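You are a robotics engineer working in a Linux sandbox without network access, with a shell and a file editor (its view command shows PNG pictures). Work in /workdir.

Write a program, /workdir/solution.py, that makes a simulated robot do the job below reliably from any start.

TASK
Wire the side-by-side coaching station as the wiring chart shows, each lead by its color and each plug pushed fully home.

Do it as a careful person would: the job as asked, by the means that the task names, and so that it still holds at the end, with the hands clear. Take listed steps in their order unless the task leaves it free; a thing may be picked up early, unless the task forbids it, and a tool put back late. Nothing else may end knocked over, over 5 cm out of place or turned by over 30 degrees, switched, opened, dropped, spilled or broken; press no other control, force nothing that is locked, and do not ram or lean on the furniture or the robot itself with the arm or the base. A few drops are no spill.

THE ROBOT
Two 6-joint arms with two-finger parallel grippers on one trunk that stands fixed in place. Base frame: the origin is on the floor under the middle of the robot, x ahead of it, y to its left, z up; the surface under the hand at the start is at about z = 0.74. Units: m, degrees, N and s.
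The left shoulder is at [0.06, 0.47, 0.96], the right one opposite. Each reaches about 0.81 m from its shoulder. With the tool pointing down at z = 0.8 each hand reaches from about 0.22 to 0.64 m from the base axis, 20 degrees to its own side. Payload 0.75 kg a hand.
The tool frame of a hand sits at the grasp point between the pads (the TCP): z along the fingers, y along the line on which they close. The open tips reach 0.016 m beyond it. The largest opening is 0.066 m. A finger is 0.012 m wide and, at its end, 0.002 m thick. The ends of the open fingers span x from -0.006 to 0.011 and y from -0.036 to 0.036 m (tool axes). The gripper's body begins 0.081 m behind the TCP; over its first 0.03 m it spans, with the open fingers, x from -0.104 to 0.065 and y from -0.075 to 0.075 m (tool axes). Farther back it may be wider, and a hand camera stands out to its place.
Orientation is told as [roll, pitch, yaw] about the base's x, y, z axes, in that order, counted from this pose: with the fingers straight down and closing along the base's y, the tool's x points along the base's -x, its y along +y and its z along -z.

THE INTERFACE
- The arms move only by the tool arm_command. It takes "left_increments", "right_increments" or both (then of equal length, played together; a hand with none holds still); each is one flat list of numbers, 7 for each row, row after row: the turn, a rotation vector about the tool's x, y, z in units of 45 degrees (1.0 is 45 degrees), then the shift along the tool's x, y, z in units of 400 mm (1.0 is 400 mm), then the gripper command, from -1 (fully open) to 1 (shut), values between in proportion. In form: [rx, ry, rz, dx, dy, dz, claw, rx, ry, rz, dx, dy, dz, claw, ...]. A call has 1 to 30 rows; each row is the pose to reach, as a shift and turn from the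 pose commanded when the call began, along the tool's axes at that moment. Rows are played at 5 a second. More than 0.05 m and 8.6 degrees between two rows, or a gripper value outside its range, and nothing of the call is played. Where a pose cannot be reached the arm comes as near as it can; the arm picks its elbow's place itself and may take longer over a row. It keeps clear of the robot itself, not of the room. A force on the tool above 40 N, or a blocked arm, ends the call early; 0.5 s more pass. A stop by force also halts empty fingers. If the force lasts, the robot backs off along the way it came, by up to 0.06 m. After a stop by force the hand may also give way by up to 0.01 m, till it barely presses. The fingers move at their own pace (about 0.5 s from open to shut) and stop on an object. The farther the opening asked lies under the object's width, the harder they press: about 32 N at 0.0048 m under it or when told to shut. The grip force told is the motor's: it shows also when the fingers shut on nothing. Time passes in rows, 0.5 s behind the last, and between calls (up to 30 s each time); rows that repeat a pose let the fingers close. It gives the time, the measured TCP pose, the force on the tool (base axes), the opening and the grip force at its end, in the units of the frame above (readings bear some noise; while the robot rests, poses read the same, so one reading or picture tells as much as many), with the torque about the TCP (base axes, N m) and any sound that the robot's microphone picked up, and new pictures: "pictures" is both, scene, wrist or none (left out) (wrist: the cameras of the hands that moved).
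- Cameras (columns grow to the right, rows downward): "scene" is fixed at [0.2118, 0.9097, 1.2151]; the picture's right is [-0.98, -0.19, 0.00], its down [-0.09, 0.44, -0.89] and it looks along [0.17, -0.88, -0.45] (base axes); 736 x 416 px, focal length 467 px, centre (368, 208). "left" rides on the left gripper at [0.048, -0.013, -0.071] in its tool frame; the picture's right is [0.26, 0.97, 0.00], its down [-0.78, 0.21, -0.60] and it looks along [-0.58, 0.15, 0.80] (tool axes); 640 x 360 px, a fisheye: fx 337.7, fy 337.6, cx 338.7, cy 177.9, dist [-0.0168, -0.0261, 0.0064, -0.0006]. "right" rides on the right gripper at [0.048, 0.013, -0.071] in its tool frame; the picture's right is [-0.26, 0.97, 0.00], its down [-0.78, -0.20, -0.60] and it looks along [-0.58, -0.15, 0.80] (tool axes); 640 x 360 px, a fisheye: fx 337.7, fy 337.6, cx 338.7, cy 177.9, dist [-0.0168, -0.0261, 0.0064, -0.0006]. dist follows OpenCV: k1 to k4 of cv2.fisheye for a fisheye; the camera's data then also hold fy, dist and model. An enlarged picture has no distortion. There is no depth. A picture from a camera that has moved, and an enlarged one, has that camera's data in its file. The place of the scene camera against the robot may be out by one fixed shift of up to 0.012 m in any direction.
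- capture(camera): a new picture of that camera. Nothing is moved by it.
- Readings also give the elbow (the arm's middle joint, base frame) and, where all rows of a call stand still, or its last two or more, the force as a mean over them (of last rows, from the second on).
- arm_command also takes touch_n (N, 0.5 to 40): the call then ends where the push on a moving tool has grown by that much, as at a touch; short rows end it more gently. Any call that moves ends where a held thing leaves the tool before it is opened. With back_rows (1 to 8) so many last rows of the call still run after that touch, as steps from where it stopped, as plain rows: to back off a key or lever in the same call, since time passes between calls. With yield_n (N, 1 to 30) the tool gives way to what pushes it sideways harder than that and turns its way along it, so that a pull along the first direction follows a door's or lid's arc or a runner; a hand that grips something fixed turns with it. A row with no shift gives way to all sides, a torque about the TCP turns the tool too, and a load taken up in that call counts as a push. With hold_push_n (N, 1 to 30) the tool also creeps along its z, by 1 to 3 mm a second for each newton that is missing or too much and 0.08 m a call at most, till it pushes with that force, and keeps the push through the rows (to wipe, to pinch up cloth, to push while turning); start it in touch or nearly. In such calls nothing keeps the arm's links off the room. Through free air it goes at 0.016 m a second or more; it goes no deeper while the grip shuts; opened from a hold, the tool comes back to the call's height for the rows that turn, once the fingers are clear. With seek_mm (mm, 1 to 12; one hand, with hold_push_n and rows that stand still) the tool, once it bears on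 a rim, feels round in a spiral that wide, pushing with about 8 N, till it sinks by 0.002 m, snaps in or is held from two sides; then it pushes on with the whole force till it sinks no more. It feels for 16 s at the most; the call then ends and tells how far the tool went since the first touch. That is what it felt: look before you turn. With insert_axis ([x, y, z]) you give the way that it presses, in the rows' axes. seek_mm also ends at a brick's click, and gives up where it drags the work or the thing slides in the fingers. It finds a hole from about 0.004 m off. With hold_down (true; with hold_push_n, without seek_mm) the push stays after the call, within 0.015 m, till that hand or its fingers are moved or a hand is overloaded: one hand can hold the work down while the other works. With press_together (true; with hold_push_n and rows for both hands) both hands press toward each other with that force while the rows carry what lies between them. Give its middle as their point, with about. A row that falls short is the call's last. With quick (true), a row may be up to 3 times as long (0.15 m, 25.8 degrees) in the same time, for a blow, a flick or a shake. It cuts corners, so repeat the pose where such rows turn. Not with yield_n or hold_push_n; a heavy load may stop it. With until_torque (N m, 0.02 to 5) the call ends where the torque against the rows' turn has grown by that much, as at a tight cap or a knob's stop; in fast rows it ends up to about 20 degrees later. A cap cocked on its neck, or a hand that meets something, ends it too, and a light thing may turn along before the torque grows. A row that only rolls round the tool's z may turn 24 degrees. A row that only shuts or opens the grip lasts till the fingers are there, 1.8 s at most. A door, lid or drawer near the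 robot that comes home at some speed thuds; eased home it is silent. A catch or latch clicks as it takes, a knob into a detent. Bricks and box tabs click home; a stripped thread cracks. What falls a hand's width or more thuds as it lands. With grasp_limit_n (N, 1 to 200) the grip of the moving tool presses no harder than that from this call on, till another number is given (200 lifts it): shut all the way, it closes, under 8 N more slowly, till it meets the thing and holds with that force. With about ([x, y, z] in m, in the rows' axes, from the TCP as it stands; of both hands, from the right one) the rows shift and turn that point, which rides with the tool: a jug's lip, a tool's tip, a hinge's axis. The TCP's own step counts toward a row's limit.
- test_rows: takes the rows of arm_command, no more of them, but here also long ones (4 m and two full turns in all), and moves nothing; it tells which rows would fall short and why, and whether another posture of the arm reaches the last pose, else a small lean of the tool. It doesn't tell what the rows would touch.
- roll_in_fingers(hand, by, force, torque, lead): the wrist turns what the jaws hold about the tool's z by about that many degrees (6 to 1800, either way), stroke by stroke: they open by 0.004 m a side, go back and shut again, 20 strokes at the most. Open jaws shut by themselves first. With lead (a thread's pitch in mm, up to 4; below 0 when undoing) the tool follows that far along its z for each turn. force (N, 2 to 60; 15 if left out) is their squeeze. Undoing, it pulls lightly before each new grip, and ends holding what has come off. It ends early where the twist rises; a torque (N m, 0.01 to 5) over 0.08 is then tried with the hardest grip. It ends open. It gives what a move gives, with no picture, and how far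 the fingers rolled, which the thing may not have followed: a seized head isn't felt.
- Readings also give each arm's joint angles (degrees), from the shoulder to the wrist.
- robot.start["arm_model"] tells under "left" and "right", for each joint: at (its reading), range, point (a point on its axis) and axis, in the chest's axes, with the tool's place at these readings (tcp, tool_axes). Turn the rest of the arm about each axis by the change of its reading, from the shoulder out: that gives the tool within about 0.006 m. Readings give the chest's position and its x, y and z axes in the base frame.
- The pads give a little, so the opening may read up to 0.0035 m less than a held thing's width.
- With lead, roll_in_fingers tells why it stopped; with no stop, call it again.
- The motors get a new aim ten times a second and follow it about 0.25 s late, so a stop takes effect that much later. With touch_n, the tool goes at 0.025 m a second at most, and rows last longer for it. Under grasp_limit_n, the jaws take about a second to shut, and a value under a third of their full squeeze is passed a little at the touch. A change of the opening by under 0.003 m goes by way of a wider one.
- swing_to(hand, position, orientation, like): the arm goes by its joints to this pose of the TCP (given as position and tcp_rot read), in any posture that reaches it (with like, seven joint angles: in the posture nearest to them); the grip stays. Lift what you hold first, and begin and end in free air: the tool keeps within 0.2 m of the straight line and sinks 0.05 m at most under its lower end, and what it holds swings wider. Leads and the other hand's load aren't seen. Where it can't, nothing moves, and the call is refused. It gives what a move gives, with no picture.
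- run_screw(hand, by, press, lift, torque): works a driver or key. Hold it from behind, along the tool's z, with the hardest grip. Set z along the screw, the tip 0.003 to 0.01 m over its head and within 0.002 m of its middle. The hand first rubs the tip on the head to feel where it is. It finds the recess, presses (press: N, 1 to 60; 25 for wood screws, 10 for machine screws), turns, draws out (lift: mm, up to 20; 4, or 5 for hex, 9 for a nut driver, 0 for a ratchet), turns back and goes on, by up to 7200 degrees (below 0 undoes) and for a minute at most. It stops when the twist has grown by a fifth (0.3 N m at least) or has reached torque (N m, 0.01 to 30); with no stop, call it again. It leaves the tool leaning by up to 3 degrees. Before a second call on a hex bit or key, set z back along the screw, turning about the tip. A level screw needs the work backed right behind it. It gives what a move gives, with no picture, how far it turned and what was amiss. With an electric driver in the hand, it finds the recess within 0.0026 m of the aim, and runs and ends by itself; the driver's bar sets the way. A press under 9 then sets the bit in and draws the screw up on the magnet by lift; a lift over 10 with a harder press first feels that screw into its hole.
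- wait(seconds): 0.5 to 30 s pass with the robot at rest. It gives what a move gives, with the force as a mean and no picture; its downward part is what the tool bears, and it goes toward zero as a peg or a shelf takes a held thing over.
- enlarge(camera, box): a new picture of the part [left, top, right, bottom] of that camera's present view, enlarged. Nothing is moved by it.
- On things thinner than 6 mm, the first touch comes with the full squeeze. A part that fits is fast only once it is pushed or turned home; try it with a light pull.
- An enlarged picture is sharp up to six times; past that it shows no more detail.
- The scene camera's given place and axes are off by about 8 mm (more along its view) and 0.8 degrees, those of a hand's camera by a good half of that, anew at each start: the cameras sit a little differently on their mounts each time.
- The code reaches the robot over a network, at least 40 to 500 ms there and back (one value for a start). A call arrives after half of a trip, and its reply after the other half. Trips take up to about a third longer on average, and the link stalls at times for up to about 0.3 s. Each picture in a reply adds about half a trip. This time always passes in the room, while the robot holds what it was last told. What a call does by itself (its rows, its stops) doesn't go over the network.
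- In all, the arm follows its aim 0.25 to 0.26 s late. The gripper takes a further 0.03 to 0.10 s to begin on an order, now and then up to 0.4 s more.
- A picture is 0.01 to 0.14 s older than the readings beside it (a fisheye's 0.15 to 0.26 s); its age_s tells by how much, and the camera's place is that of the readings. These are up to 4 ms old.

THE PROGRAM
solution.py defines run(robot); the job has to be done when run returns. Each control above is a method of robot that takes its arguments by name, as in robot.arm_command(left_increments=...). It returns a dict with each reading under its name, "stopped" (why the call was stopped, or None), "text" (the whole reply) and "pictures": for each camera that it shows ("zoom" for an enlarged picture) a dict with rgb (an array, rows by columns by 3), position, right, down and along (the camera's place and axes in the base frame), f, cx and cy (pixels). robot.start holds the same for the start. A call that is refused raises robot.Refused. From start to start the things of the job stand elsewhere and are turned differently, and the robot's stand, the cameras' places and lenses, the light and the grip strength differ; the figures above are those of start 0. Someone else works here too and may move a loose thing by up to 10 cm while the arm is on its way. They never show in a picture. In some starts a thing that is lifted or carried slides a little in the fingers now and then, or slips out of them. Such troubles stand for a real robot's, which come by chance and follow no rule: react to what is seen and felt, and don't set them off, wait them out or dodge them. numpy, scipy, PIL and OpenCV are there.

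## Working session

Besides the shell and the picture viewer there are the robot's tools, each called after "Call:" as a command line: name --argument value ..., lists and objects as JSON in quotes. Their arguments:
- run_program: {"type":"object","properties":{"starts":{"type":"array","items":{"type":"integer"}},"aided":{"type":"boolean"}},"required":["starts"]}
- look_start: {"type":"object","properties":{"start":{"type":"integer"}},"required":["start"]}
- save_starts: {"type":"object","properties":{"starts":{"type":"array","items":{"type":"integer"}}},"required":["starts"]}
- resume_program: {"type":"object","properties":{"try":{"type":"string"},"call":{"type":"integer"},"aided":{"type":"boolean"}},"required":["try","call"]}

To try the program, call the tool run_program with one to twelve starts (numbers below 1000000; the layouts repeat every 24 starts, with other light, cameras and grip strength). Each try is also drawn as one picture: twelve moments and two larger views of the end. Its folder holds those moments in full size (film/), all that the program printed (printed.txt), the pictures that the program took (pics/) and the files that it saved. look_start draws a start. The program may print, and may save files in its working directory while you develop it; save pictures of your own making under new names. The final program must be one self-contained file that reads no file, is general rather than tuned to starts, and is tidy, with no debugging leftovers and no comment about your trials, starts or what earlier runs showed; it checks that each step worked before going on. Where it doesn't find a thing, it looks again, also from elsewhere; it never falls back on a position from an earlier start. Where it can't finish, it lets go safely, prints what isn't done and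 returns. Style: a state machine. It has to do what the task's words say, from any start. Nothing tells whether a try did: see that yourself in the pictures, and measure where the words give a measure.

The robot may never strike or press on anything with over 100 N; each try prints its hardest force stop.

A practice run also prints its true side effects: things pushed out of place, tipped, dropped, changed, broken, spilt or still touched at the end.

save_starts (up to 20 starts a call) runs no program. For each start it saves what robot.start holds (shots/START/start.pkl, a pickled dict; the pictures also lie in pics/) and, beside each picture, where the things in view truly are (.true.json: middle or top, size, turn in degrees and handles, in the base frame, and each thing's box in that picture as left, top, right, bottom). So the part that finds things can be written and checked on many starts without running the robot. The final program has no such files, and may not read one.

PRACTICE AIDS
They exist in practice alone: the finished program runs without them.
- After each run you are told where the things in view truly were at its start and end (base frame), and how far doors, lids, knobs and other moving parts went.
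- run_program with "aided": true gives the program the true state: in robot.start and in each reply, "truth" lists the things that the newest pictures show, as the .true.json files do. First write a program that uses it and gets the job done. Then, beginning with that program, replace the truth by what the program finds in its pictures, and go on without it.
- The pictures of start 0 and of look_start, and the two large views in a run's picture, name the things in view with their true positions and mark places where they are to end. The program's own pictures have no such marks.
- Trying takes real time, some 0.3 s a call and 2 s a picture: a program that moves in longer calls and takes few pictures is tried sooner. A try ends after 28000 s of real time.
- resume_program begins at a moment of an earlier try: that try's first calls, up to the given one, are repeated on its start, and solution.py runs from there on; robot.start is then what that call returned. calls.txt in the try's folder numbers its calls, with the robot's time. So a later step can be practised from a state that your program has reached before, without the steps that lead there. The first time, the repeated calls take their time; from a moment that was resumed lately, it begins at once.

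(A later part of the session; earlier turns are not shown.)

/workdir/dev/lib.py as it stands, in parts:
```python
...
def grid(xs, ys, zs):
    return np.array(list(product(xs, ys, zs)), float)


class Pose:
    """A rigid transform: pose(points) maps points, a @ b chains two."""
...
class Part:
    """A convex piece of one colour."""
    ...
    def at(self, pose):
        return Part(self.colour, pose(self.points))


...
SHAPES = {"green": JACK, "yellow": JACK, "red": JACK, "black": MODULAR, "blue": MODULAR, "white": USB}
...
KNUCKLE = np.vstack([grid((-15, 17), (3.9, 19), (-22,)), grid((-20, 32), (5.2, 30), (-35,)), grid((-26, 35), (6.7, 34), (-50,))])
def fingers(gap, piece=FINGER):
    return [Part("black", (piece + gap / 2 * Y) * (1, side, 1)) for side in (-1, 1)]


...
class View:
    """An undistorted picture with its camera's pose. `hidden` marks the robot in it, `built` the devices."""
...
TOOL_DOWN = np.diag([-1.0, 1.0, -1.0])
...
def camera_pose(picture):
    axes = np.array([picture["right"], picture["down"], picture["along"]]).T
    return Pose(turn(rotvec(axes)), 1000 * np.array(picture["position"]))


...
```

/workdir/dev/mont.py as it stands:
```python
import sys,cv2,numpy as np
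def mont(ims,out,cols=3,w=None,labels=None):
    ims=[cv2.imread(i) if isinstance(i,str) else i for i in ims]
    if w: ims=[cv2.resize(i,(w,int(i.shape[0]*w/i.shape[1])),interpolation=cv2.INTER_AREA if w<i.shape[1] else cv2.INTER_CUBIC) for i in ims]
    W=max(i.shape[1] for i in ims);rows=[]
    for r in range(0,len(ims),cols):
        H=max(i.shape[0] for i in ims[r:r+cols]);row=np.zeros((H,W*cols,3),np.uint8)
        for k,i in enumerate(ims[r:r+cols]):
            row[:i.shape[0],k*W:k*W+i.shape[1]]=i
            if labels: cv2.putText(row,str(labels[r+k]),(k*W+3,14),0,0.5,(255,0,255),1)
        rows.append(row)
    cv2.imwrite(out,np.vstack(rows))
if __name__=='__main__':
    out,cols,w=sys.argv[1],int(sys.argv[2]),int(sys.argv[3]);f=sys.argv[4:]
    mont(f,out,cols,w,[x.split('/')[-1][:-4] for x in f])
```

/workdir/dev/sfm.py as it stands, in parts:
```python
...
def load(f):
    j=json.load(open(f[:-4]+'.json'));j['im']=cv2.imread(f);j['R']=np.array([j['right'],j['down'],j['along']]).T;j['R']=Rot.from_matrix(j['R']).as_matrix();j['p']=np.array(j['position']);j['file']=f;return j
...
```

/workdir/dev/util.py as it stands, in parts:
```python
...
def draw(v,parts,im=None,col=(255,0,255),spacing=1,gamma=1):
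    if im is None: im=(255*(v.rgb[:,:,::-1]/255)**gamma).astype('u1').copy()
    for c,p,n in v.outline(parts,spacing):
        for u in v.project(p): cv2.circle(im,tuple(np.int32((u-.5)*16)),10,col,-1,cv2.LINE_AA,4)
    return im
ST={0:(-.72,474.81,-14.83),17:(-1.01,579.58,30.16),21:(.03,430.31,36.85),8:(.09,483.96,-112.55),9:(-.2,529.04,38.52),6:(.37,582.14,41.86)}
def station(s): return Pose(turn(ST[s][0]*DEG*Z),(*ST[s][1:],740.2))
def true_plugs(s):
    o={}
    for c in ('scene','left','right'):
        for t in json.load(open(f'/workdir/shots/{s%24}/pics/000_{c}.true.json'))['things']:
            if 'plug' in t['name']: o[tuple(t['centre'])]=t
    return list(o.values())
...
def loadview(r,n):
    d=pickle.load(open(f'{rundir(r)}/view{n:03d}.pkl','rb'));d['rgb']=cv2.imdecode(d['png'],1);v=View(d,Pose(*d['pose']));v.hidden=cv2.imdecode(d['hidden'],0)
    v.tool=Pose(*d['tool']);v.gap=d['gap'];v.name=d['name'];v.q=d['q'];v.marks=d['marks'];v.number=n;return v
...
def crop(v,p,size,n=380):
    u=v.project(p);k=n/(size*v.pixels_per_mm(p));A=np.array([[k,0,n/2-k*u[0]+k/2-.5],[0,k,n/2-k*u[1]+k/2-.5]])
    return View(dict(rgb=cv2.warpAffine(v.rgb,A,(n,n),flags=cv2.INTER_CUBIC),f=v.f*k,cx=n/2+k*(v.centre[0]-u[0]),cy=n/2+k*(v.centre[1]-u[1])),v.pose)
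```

View /workdir/v/a.png

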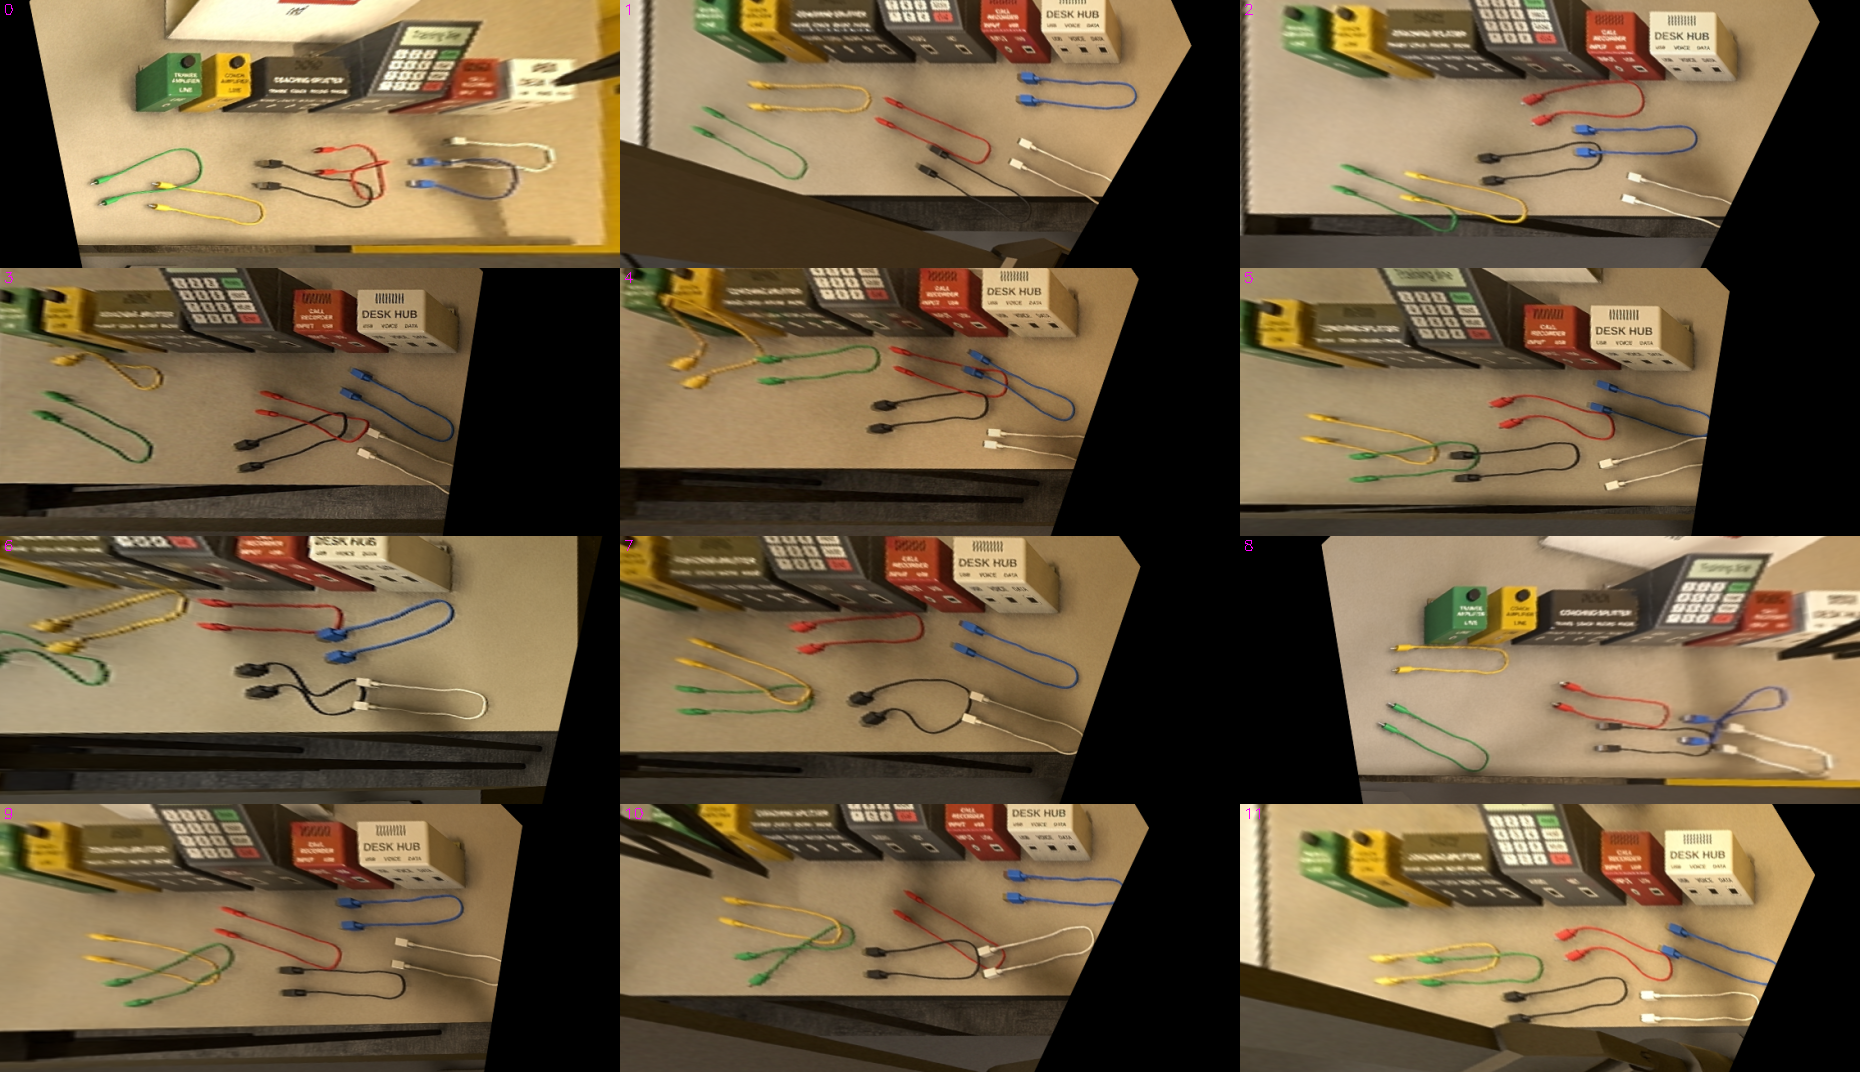

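View /workdir/v/b.png

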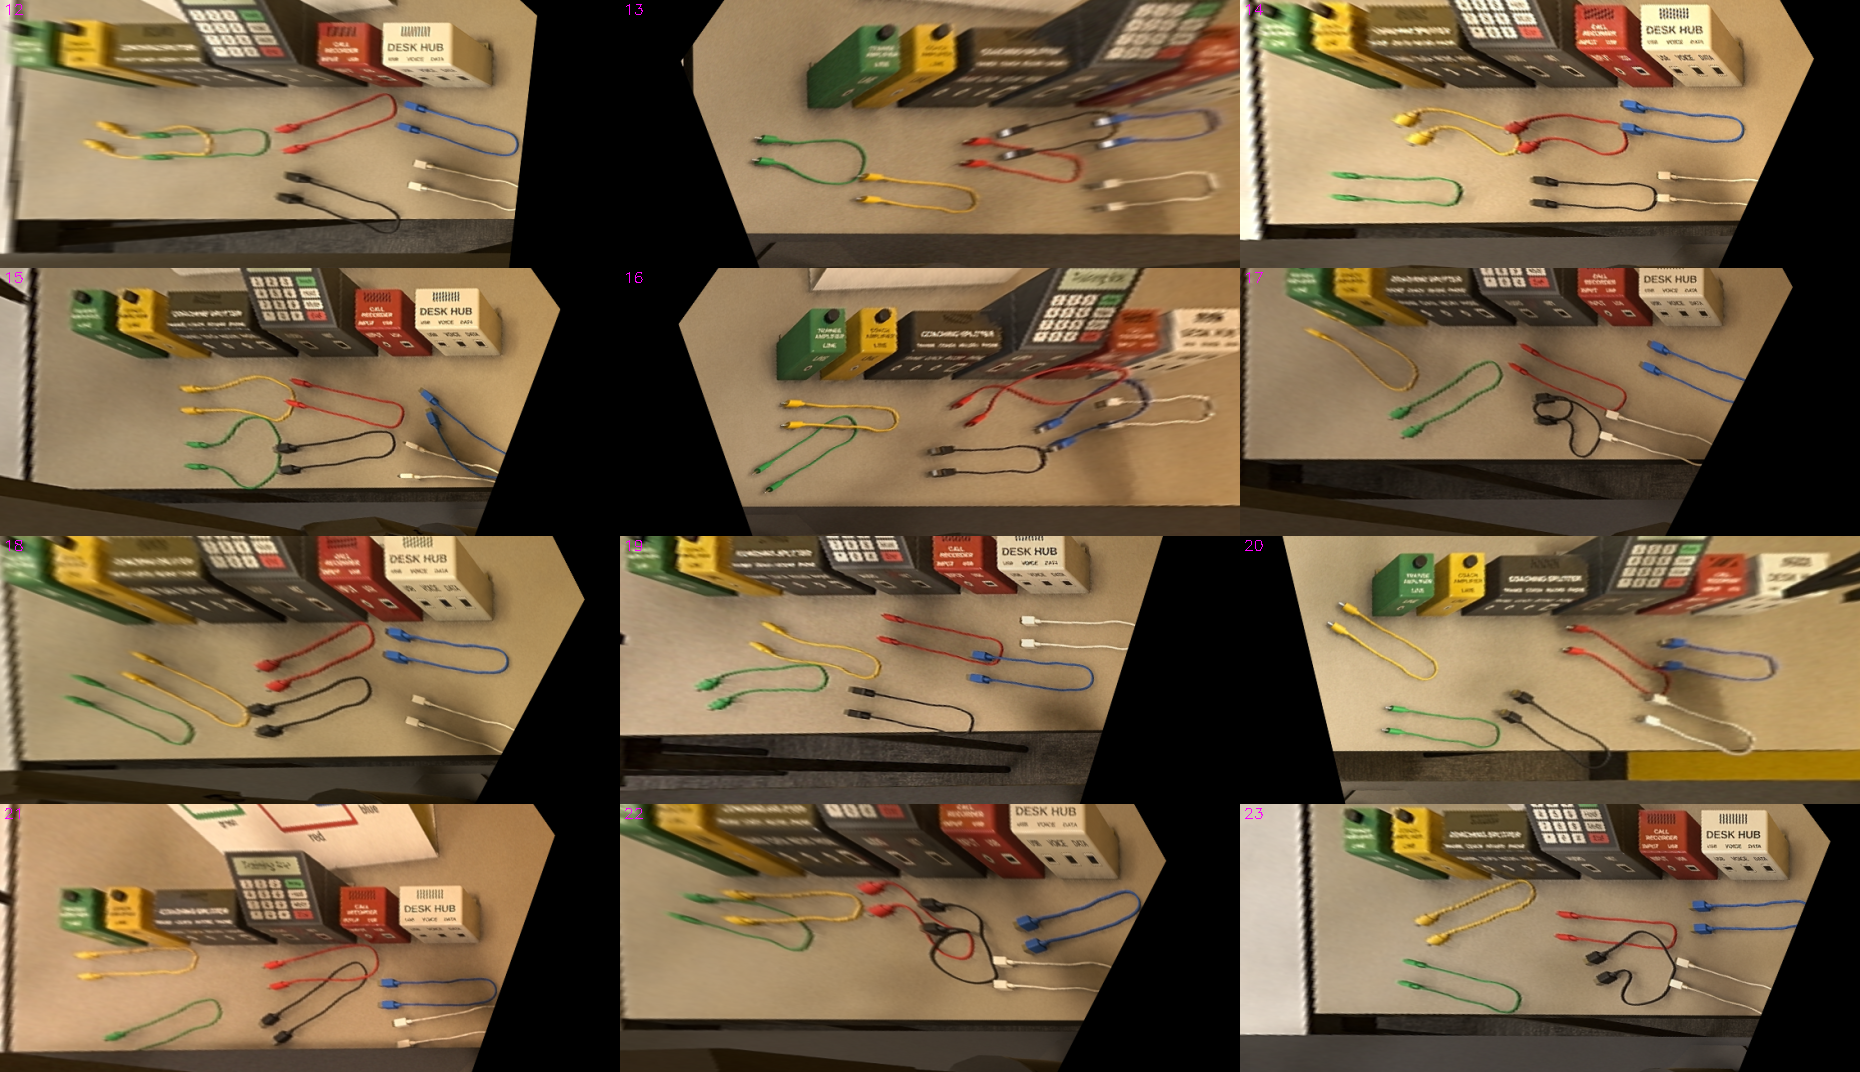

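```bash
cd /workdir && cat > dev/t4.py <<'E'
from util import *
st=pickle.load(open('dev/stations.pkl','rb'))
for s in range(24):
    S=station(s) if s in ST else st[s];T=true_plugs(s);o=[]
    for t in T:
        c=np.array(t['centre'])*1000;x=c[0]-S.p[0];y=c[1]-S.p[1]
        if x>-55 or x<-225 or abs(c[2]-746)>2.5: o.append(f"{t['name'][:3]}({x:.0f},{y:.0f},{c[2]-740:.0f},{t.get('yaw')})")
    from collections import Counter
    n=Counter(t['name'].split()[0] for t in T)
    print(s,S.p[:2].round(),' '.join(o),{c:n[c] for c in SHAPES if n[c]!=2})
print(true_plugs(21)[:2])
E
python dev/t4.py
```

```text
0 [475. -15.]  {'blue': 0}
1 [578. -20.] bla(-238,17,6,-29.0) yel(-52,388,6,0.0) {'blue': 0}
2 [533. -16.] gre(-243,426,6,-23.0) whi(-259,-179,5,-15.0) yel(-260,283,6,-11.0) red(-50,30,6,24.0) {'blue': 0}
3 [530.  72.] bla(-251,54,6,19.0) yel(-20,463,6,26.0) yel(23,484,6,26.0) {'blue': 0}
4 [568.  77.] gre(-42,275,6,9.0) whi(-227,-219,5,-6.0) yel(-53,459,6,34.0) red(-22,-13,6,-14.0) {'blue': 0}
5 [489.  76.] gre(-244,289,6,7.0) bla(-241,75,6,8.0) whi(-255,-233,5,16.0) {'blue': 0}
6 [582.  42.] whi(-240,-249,5,-6.0) red(-32,40,6,-1.0) {'blue': 0}
7 [533. 101.] bla(-226,-46,6,31.0) whi(-227,-244,5,-19.0) red(-38,98,6,19.0) {'blue': 0}
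8 [ 484. -113.] bla(-230,4,6,-2.0) whi(-229,-249,5,-15.0) yel(-13,454,6,4.0) {'blue': 0}
9 [529.  39.] gre(-235,295,6,14.0) red(-44,80,6,-21.0) {'blue': 0}
10 [586.  42.] gre(-265,302,6,-143.0) bla(-254,48,6,4.0) whi(-250,-199,5,15.0) {'blue': 0}
11 [479. -58.] bla(-240,86,6,11.0) whi(-240,-190,5,1.0) {'blue': 0}
12 [527.  -0.] bla(-241,11,6,-21.0) {'blue': 0}
13 [ 470. -112.] bla(-46,-16,6,14.0) {'blue': 0}
14 [523. -23.] gre(-230,458,6,-3.0) bla(-246,33,6,-2.0) whi(-236,-227,5,-4.0) {'blue': 0}
15 [523. -22.] gre(-236,268,6,-1.0) bla(-246,61,6,10.0) whi(-263,-205,8,-18.0) red(-53,41,6,-13.0) {'blue': 0}
16 [470. -54.] gre(-226,406,6,33.0) whi(-46,-320,5,4.0) yel(-44,365,6,-3.0) red(-44,-0,6,36.0) {'blue': 0}
17 [580.  30.] gre(-234,272,6,33.0) whi(-244,-154,5,-16.0) yel(-21,474,6,-24.0) yel(22,454,6,-24.0) red(-54,17,6,-30.0) {'blue': 0}
18 [523.  -7.] bla(-229,73,6,20.0) {'blue': 0}
19 [572.  33.] bla(-244,82,6,-12.0) whi(-52,-278,5,-2.0) red(-43,7,6,-13.0) {'blue': 0}
20 [536.   6.] gre(-253,341,6,-8.0) whi(-233,-202,5,-19.0) yel(-31,460,6,-30.0) yel(10,435,6,-30.0) red(-36,-49,6,-11.0) {'blue': 0}
21 [430.  37.] gre(-246,378,6,22.0) yel(-21,462,6,8.0) red(-47,49,6,15.0) {'blue': 0}
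22 [530. -31.] gre(-50,460,6,0.0) yel(-43,381,6,2.0) red(-28,115,6,22.0) {'blue': 0}
23 [ 543. -131.] gre(-241,431,6,-15.0) bla(-226,2,6,28.0) whi(-239,-152,5,-17.0) {'blue': 0}
[{'name': 'green plug', 'centre': [0.184, 0.415, 0.746], 'size': [0.012, 0.012, 0.05], 'yaw': 22.0, 'tilt': 90, 'foot_top_z': [0.74, 0.752]}, {'name': 'green plug', 'centre': [0.228, 0.433, 0.746], 'size': [0.012, 0.012, 0.05], 'yaw': 22.0, 'tilt': 90, 'foot_top_z': [0.74, 0.752]}]
```

```bash
cd /workdir && cat > dev/t5.py <<'E'
from util import *
ims=[]
for s,n in ((0,'left'),(13,'left'),(1,'right'),(21,'right')):
    d=pickle.load(open(f'shots/{s}/start.pkl','rb'));p=d['pictures']['scene'];v=View(p,camera_pose(p))
    T=Pose(Rotation.from_euler('xyz',d[n+'_tcp_rot'],degrees=True).as_matrix()@TOOL_DOWN,1000*np.array(d[n+'_position']))
    c=crop(v,T((-15,0,-70)),280,480);im=(255*(c.rgb[:,:,::-1]/255)**.5).astype('u1').copy()
    draw(c,[Part('black',T(grid((-104,65),(-75,75),(-81,-111))))],im,spacing=4);draw(c,[q.at(T) for q in fingers(66)+fingers(66,KNUCKLE)],im,(0,255,0),spacing=4)
    ims.append(im)
ims+= [cv2.resize((255*(loadview('008_start0',n).rgb[::-1,::-1,::-1]/255)**.5).astype('u1'),(480,480)) for n in (16,26,36)]
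mont(ims,'v/a.png',4,420)
E
python dev/t5.py
```

```text
(no output)
```

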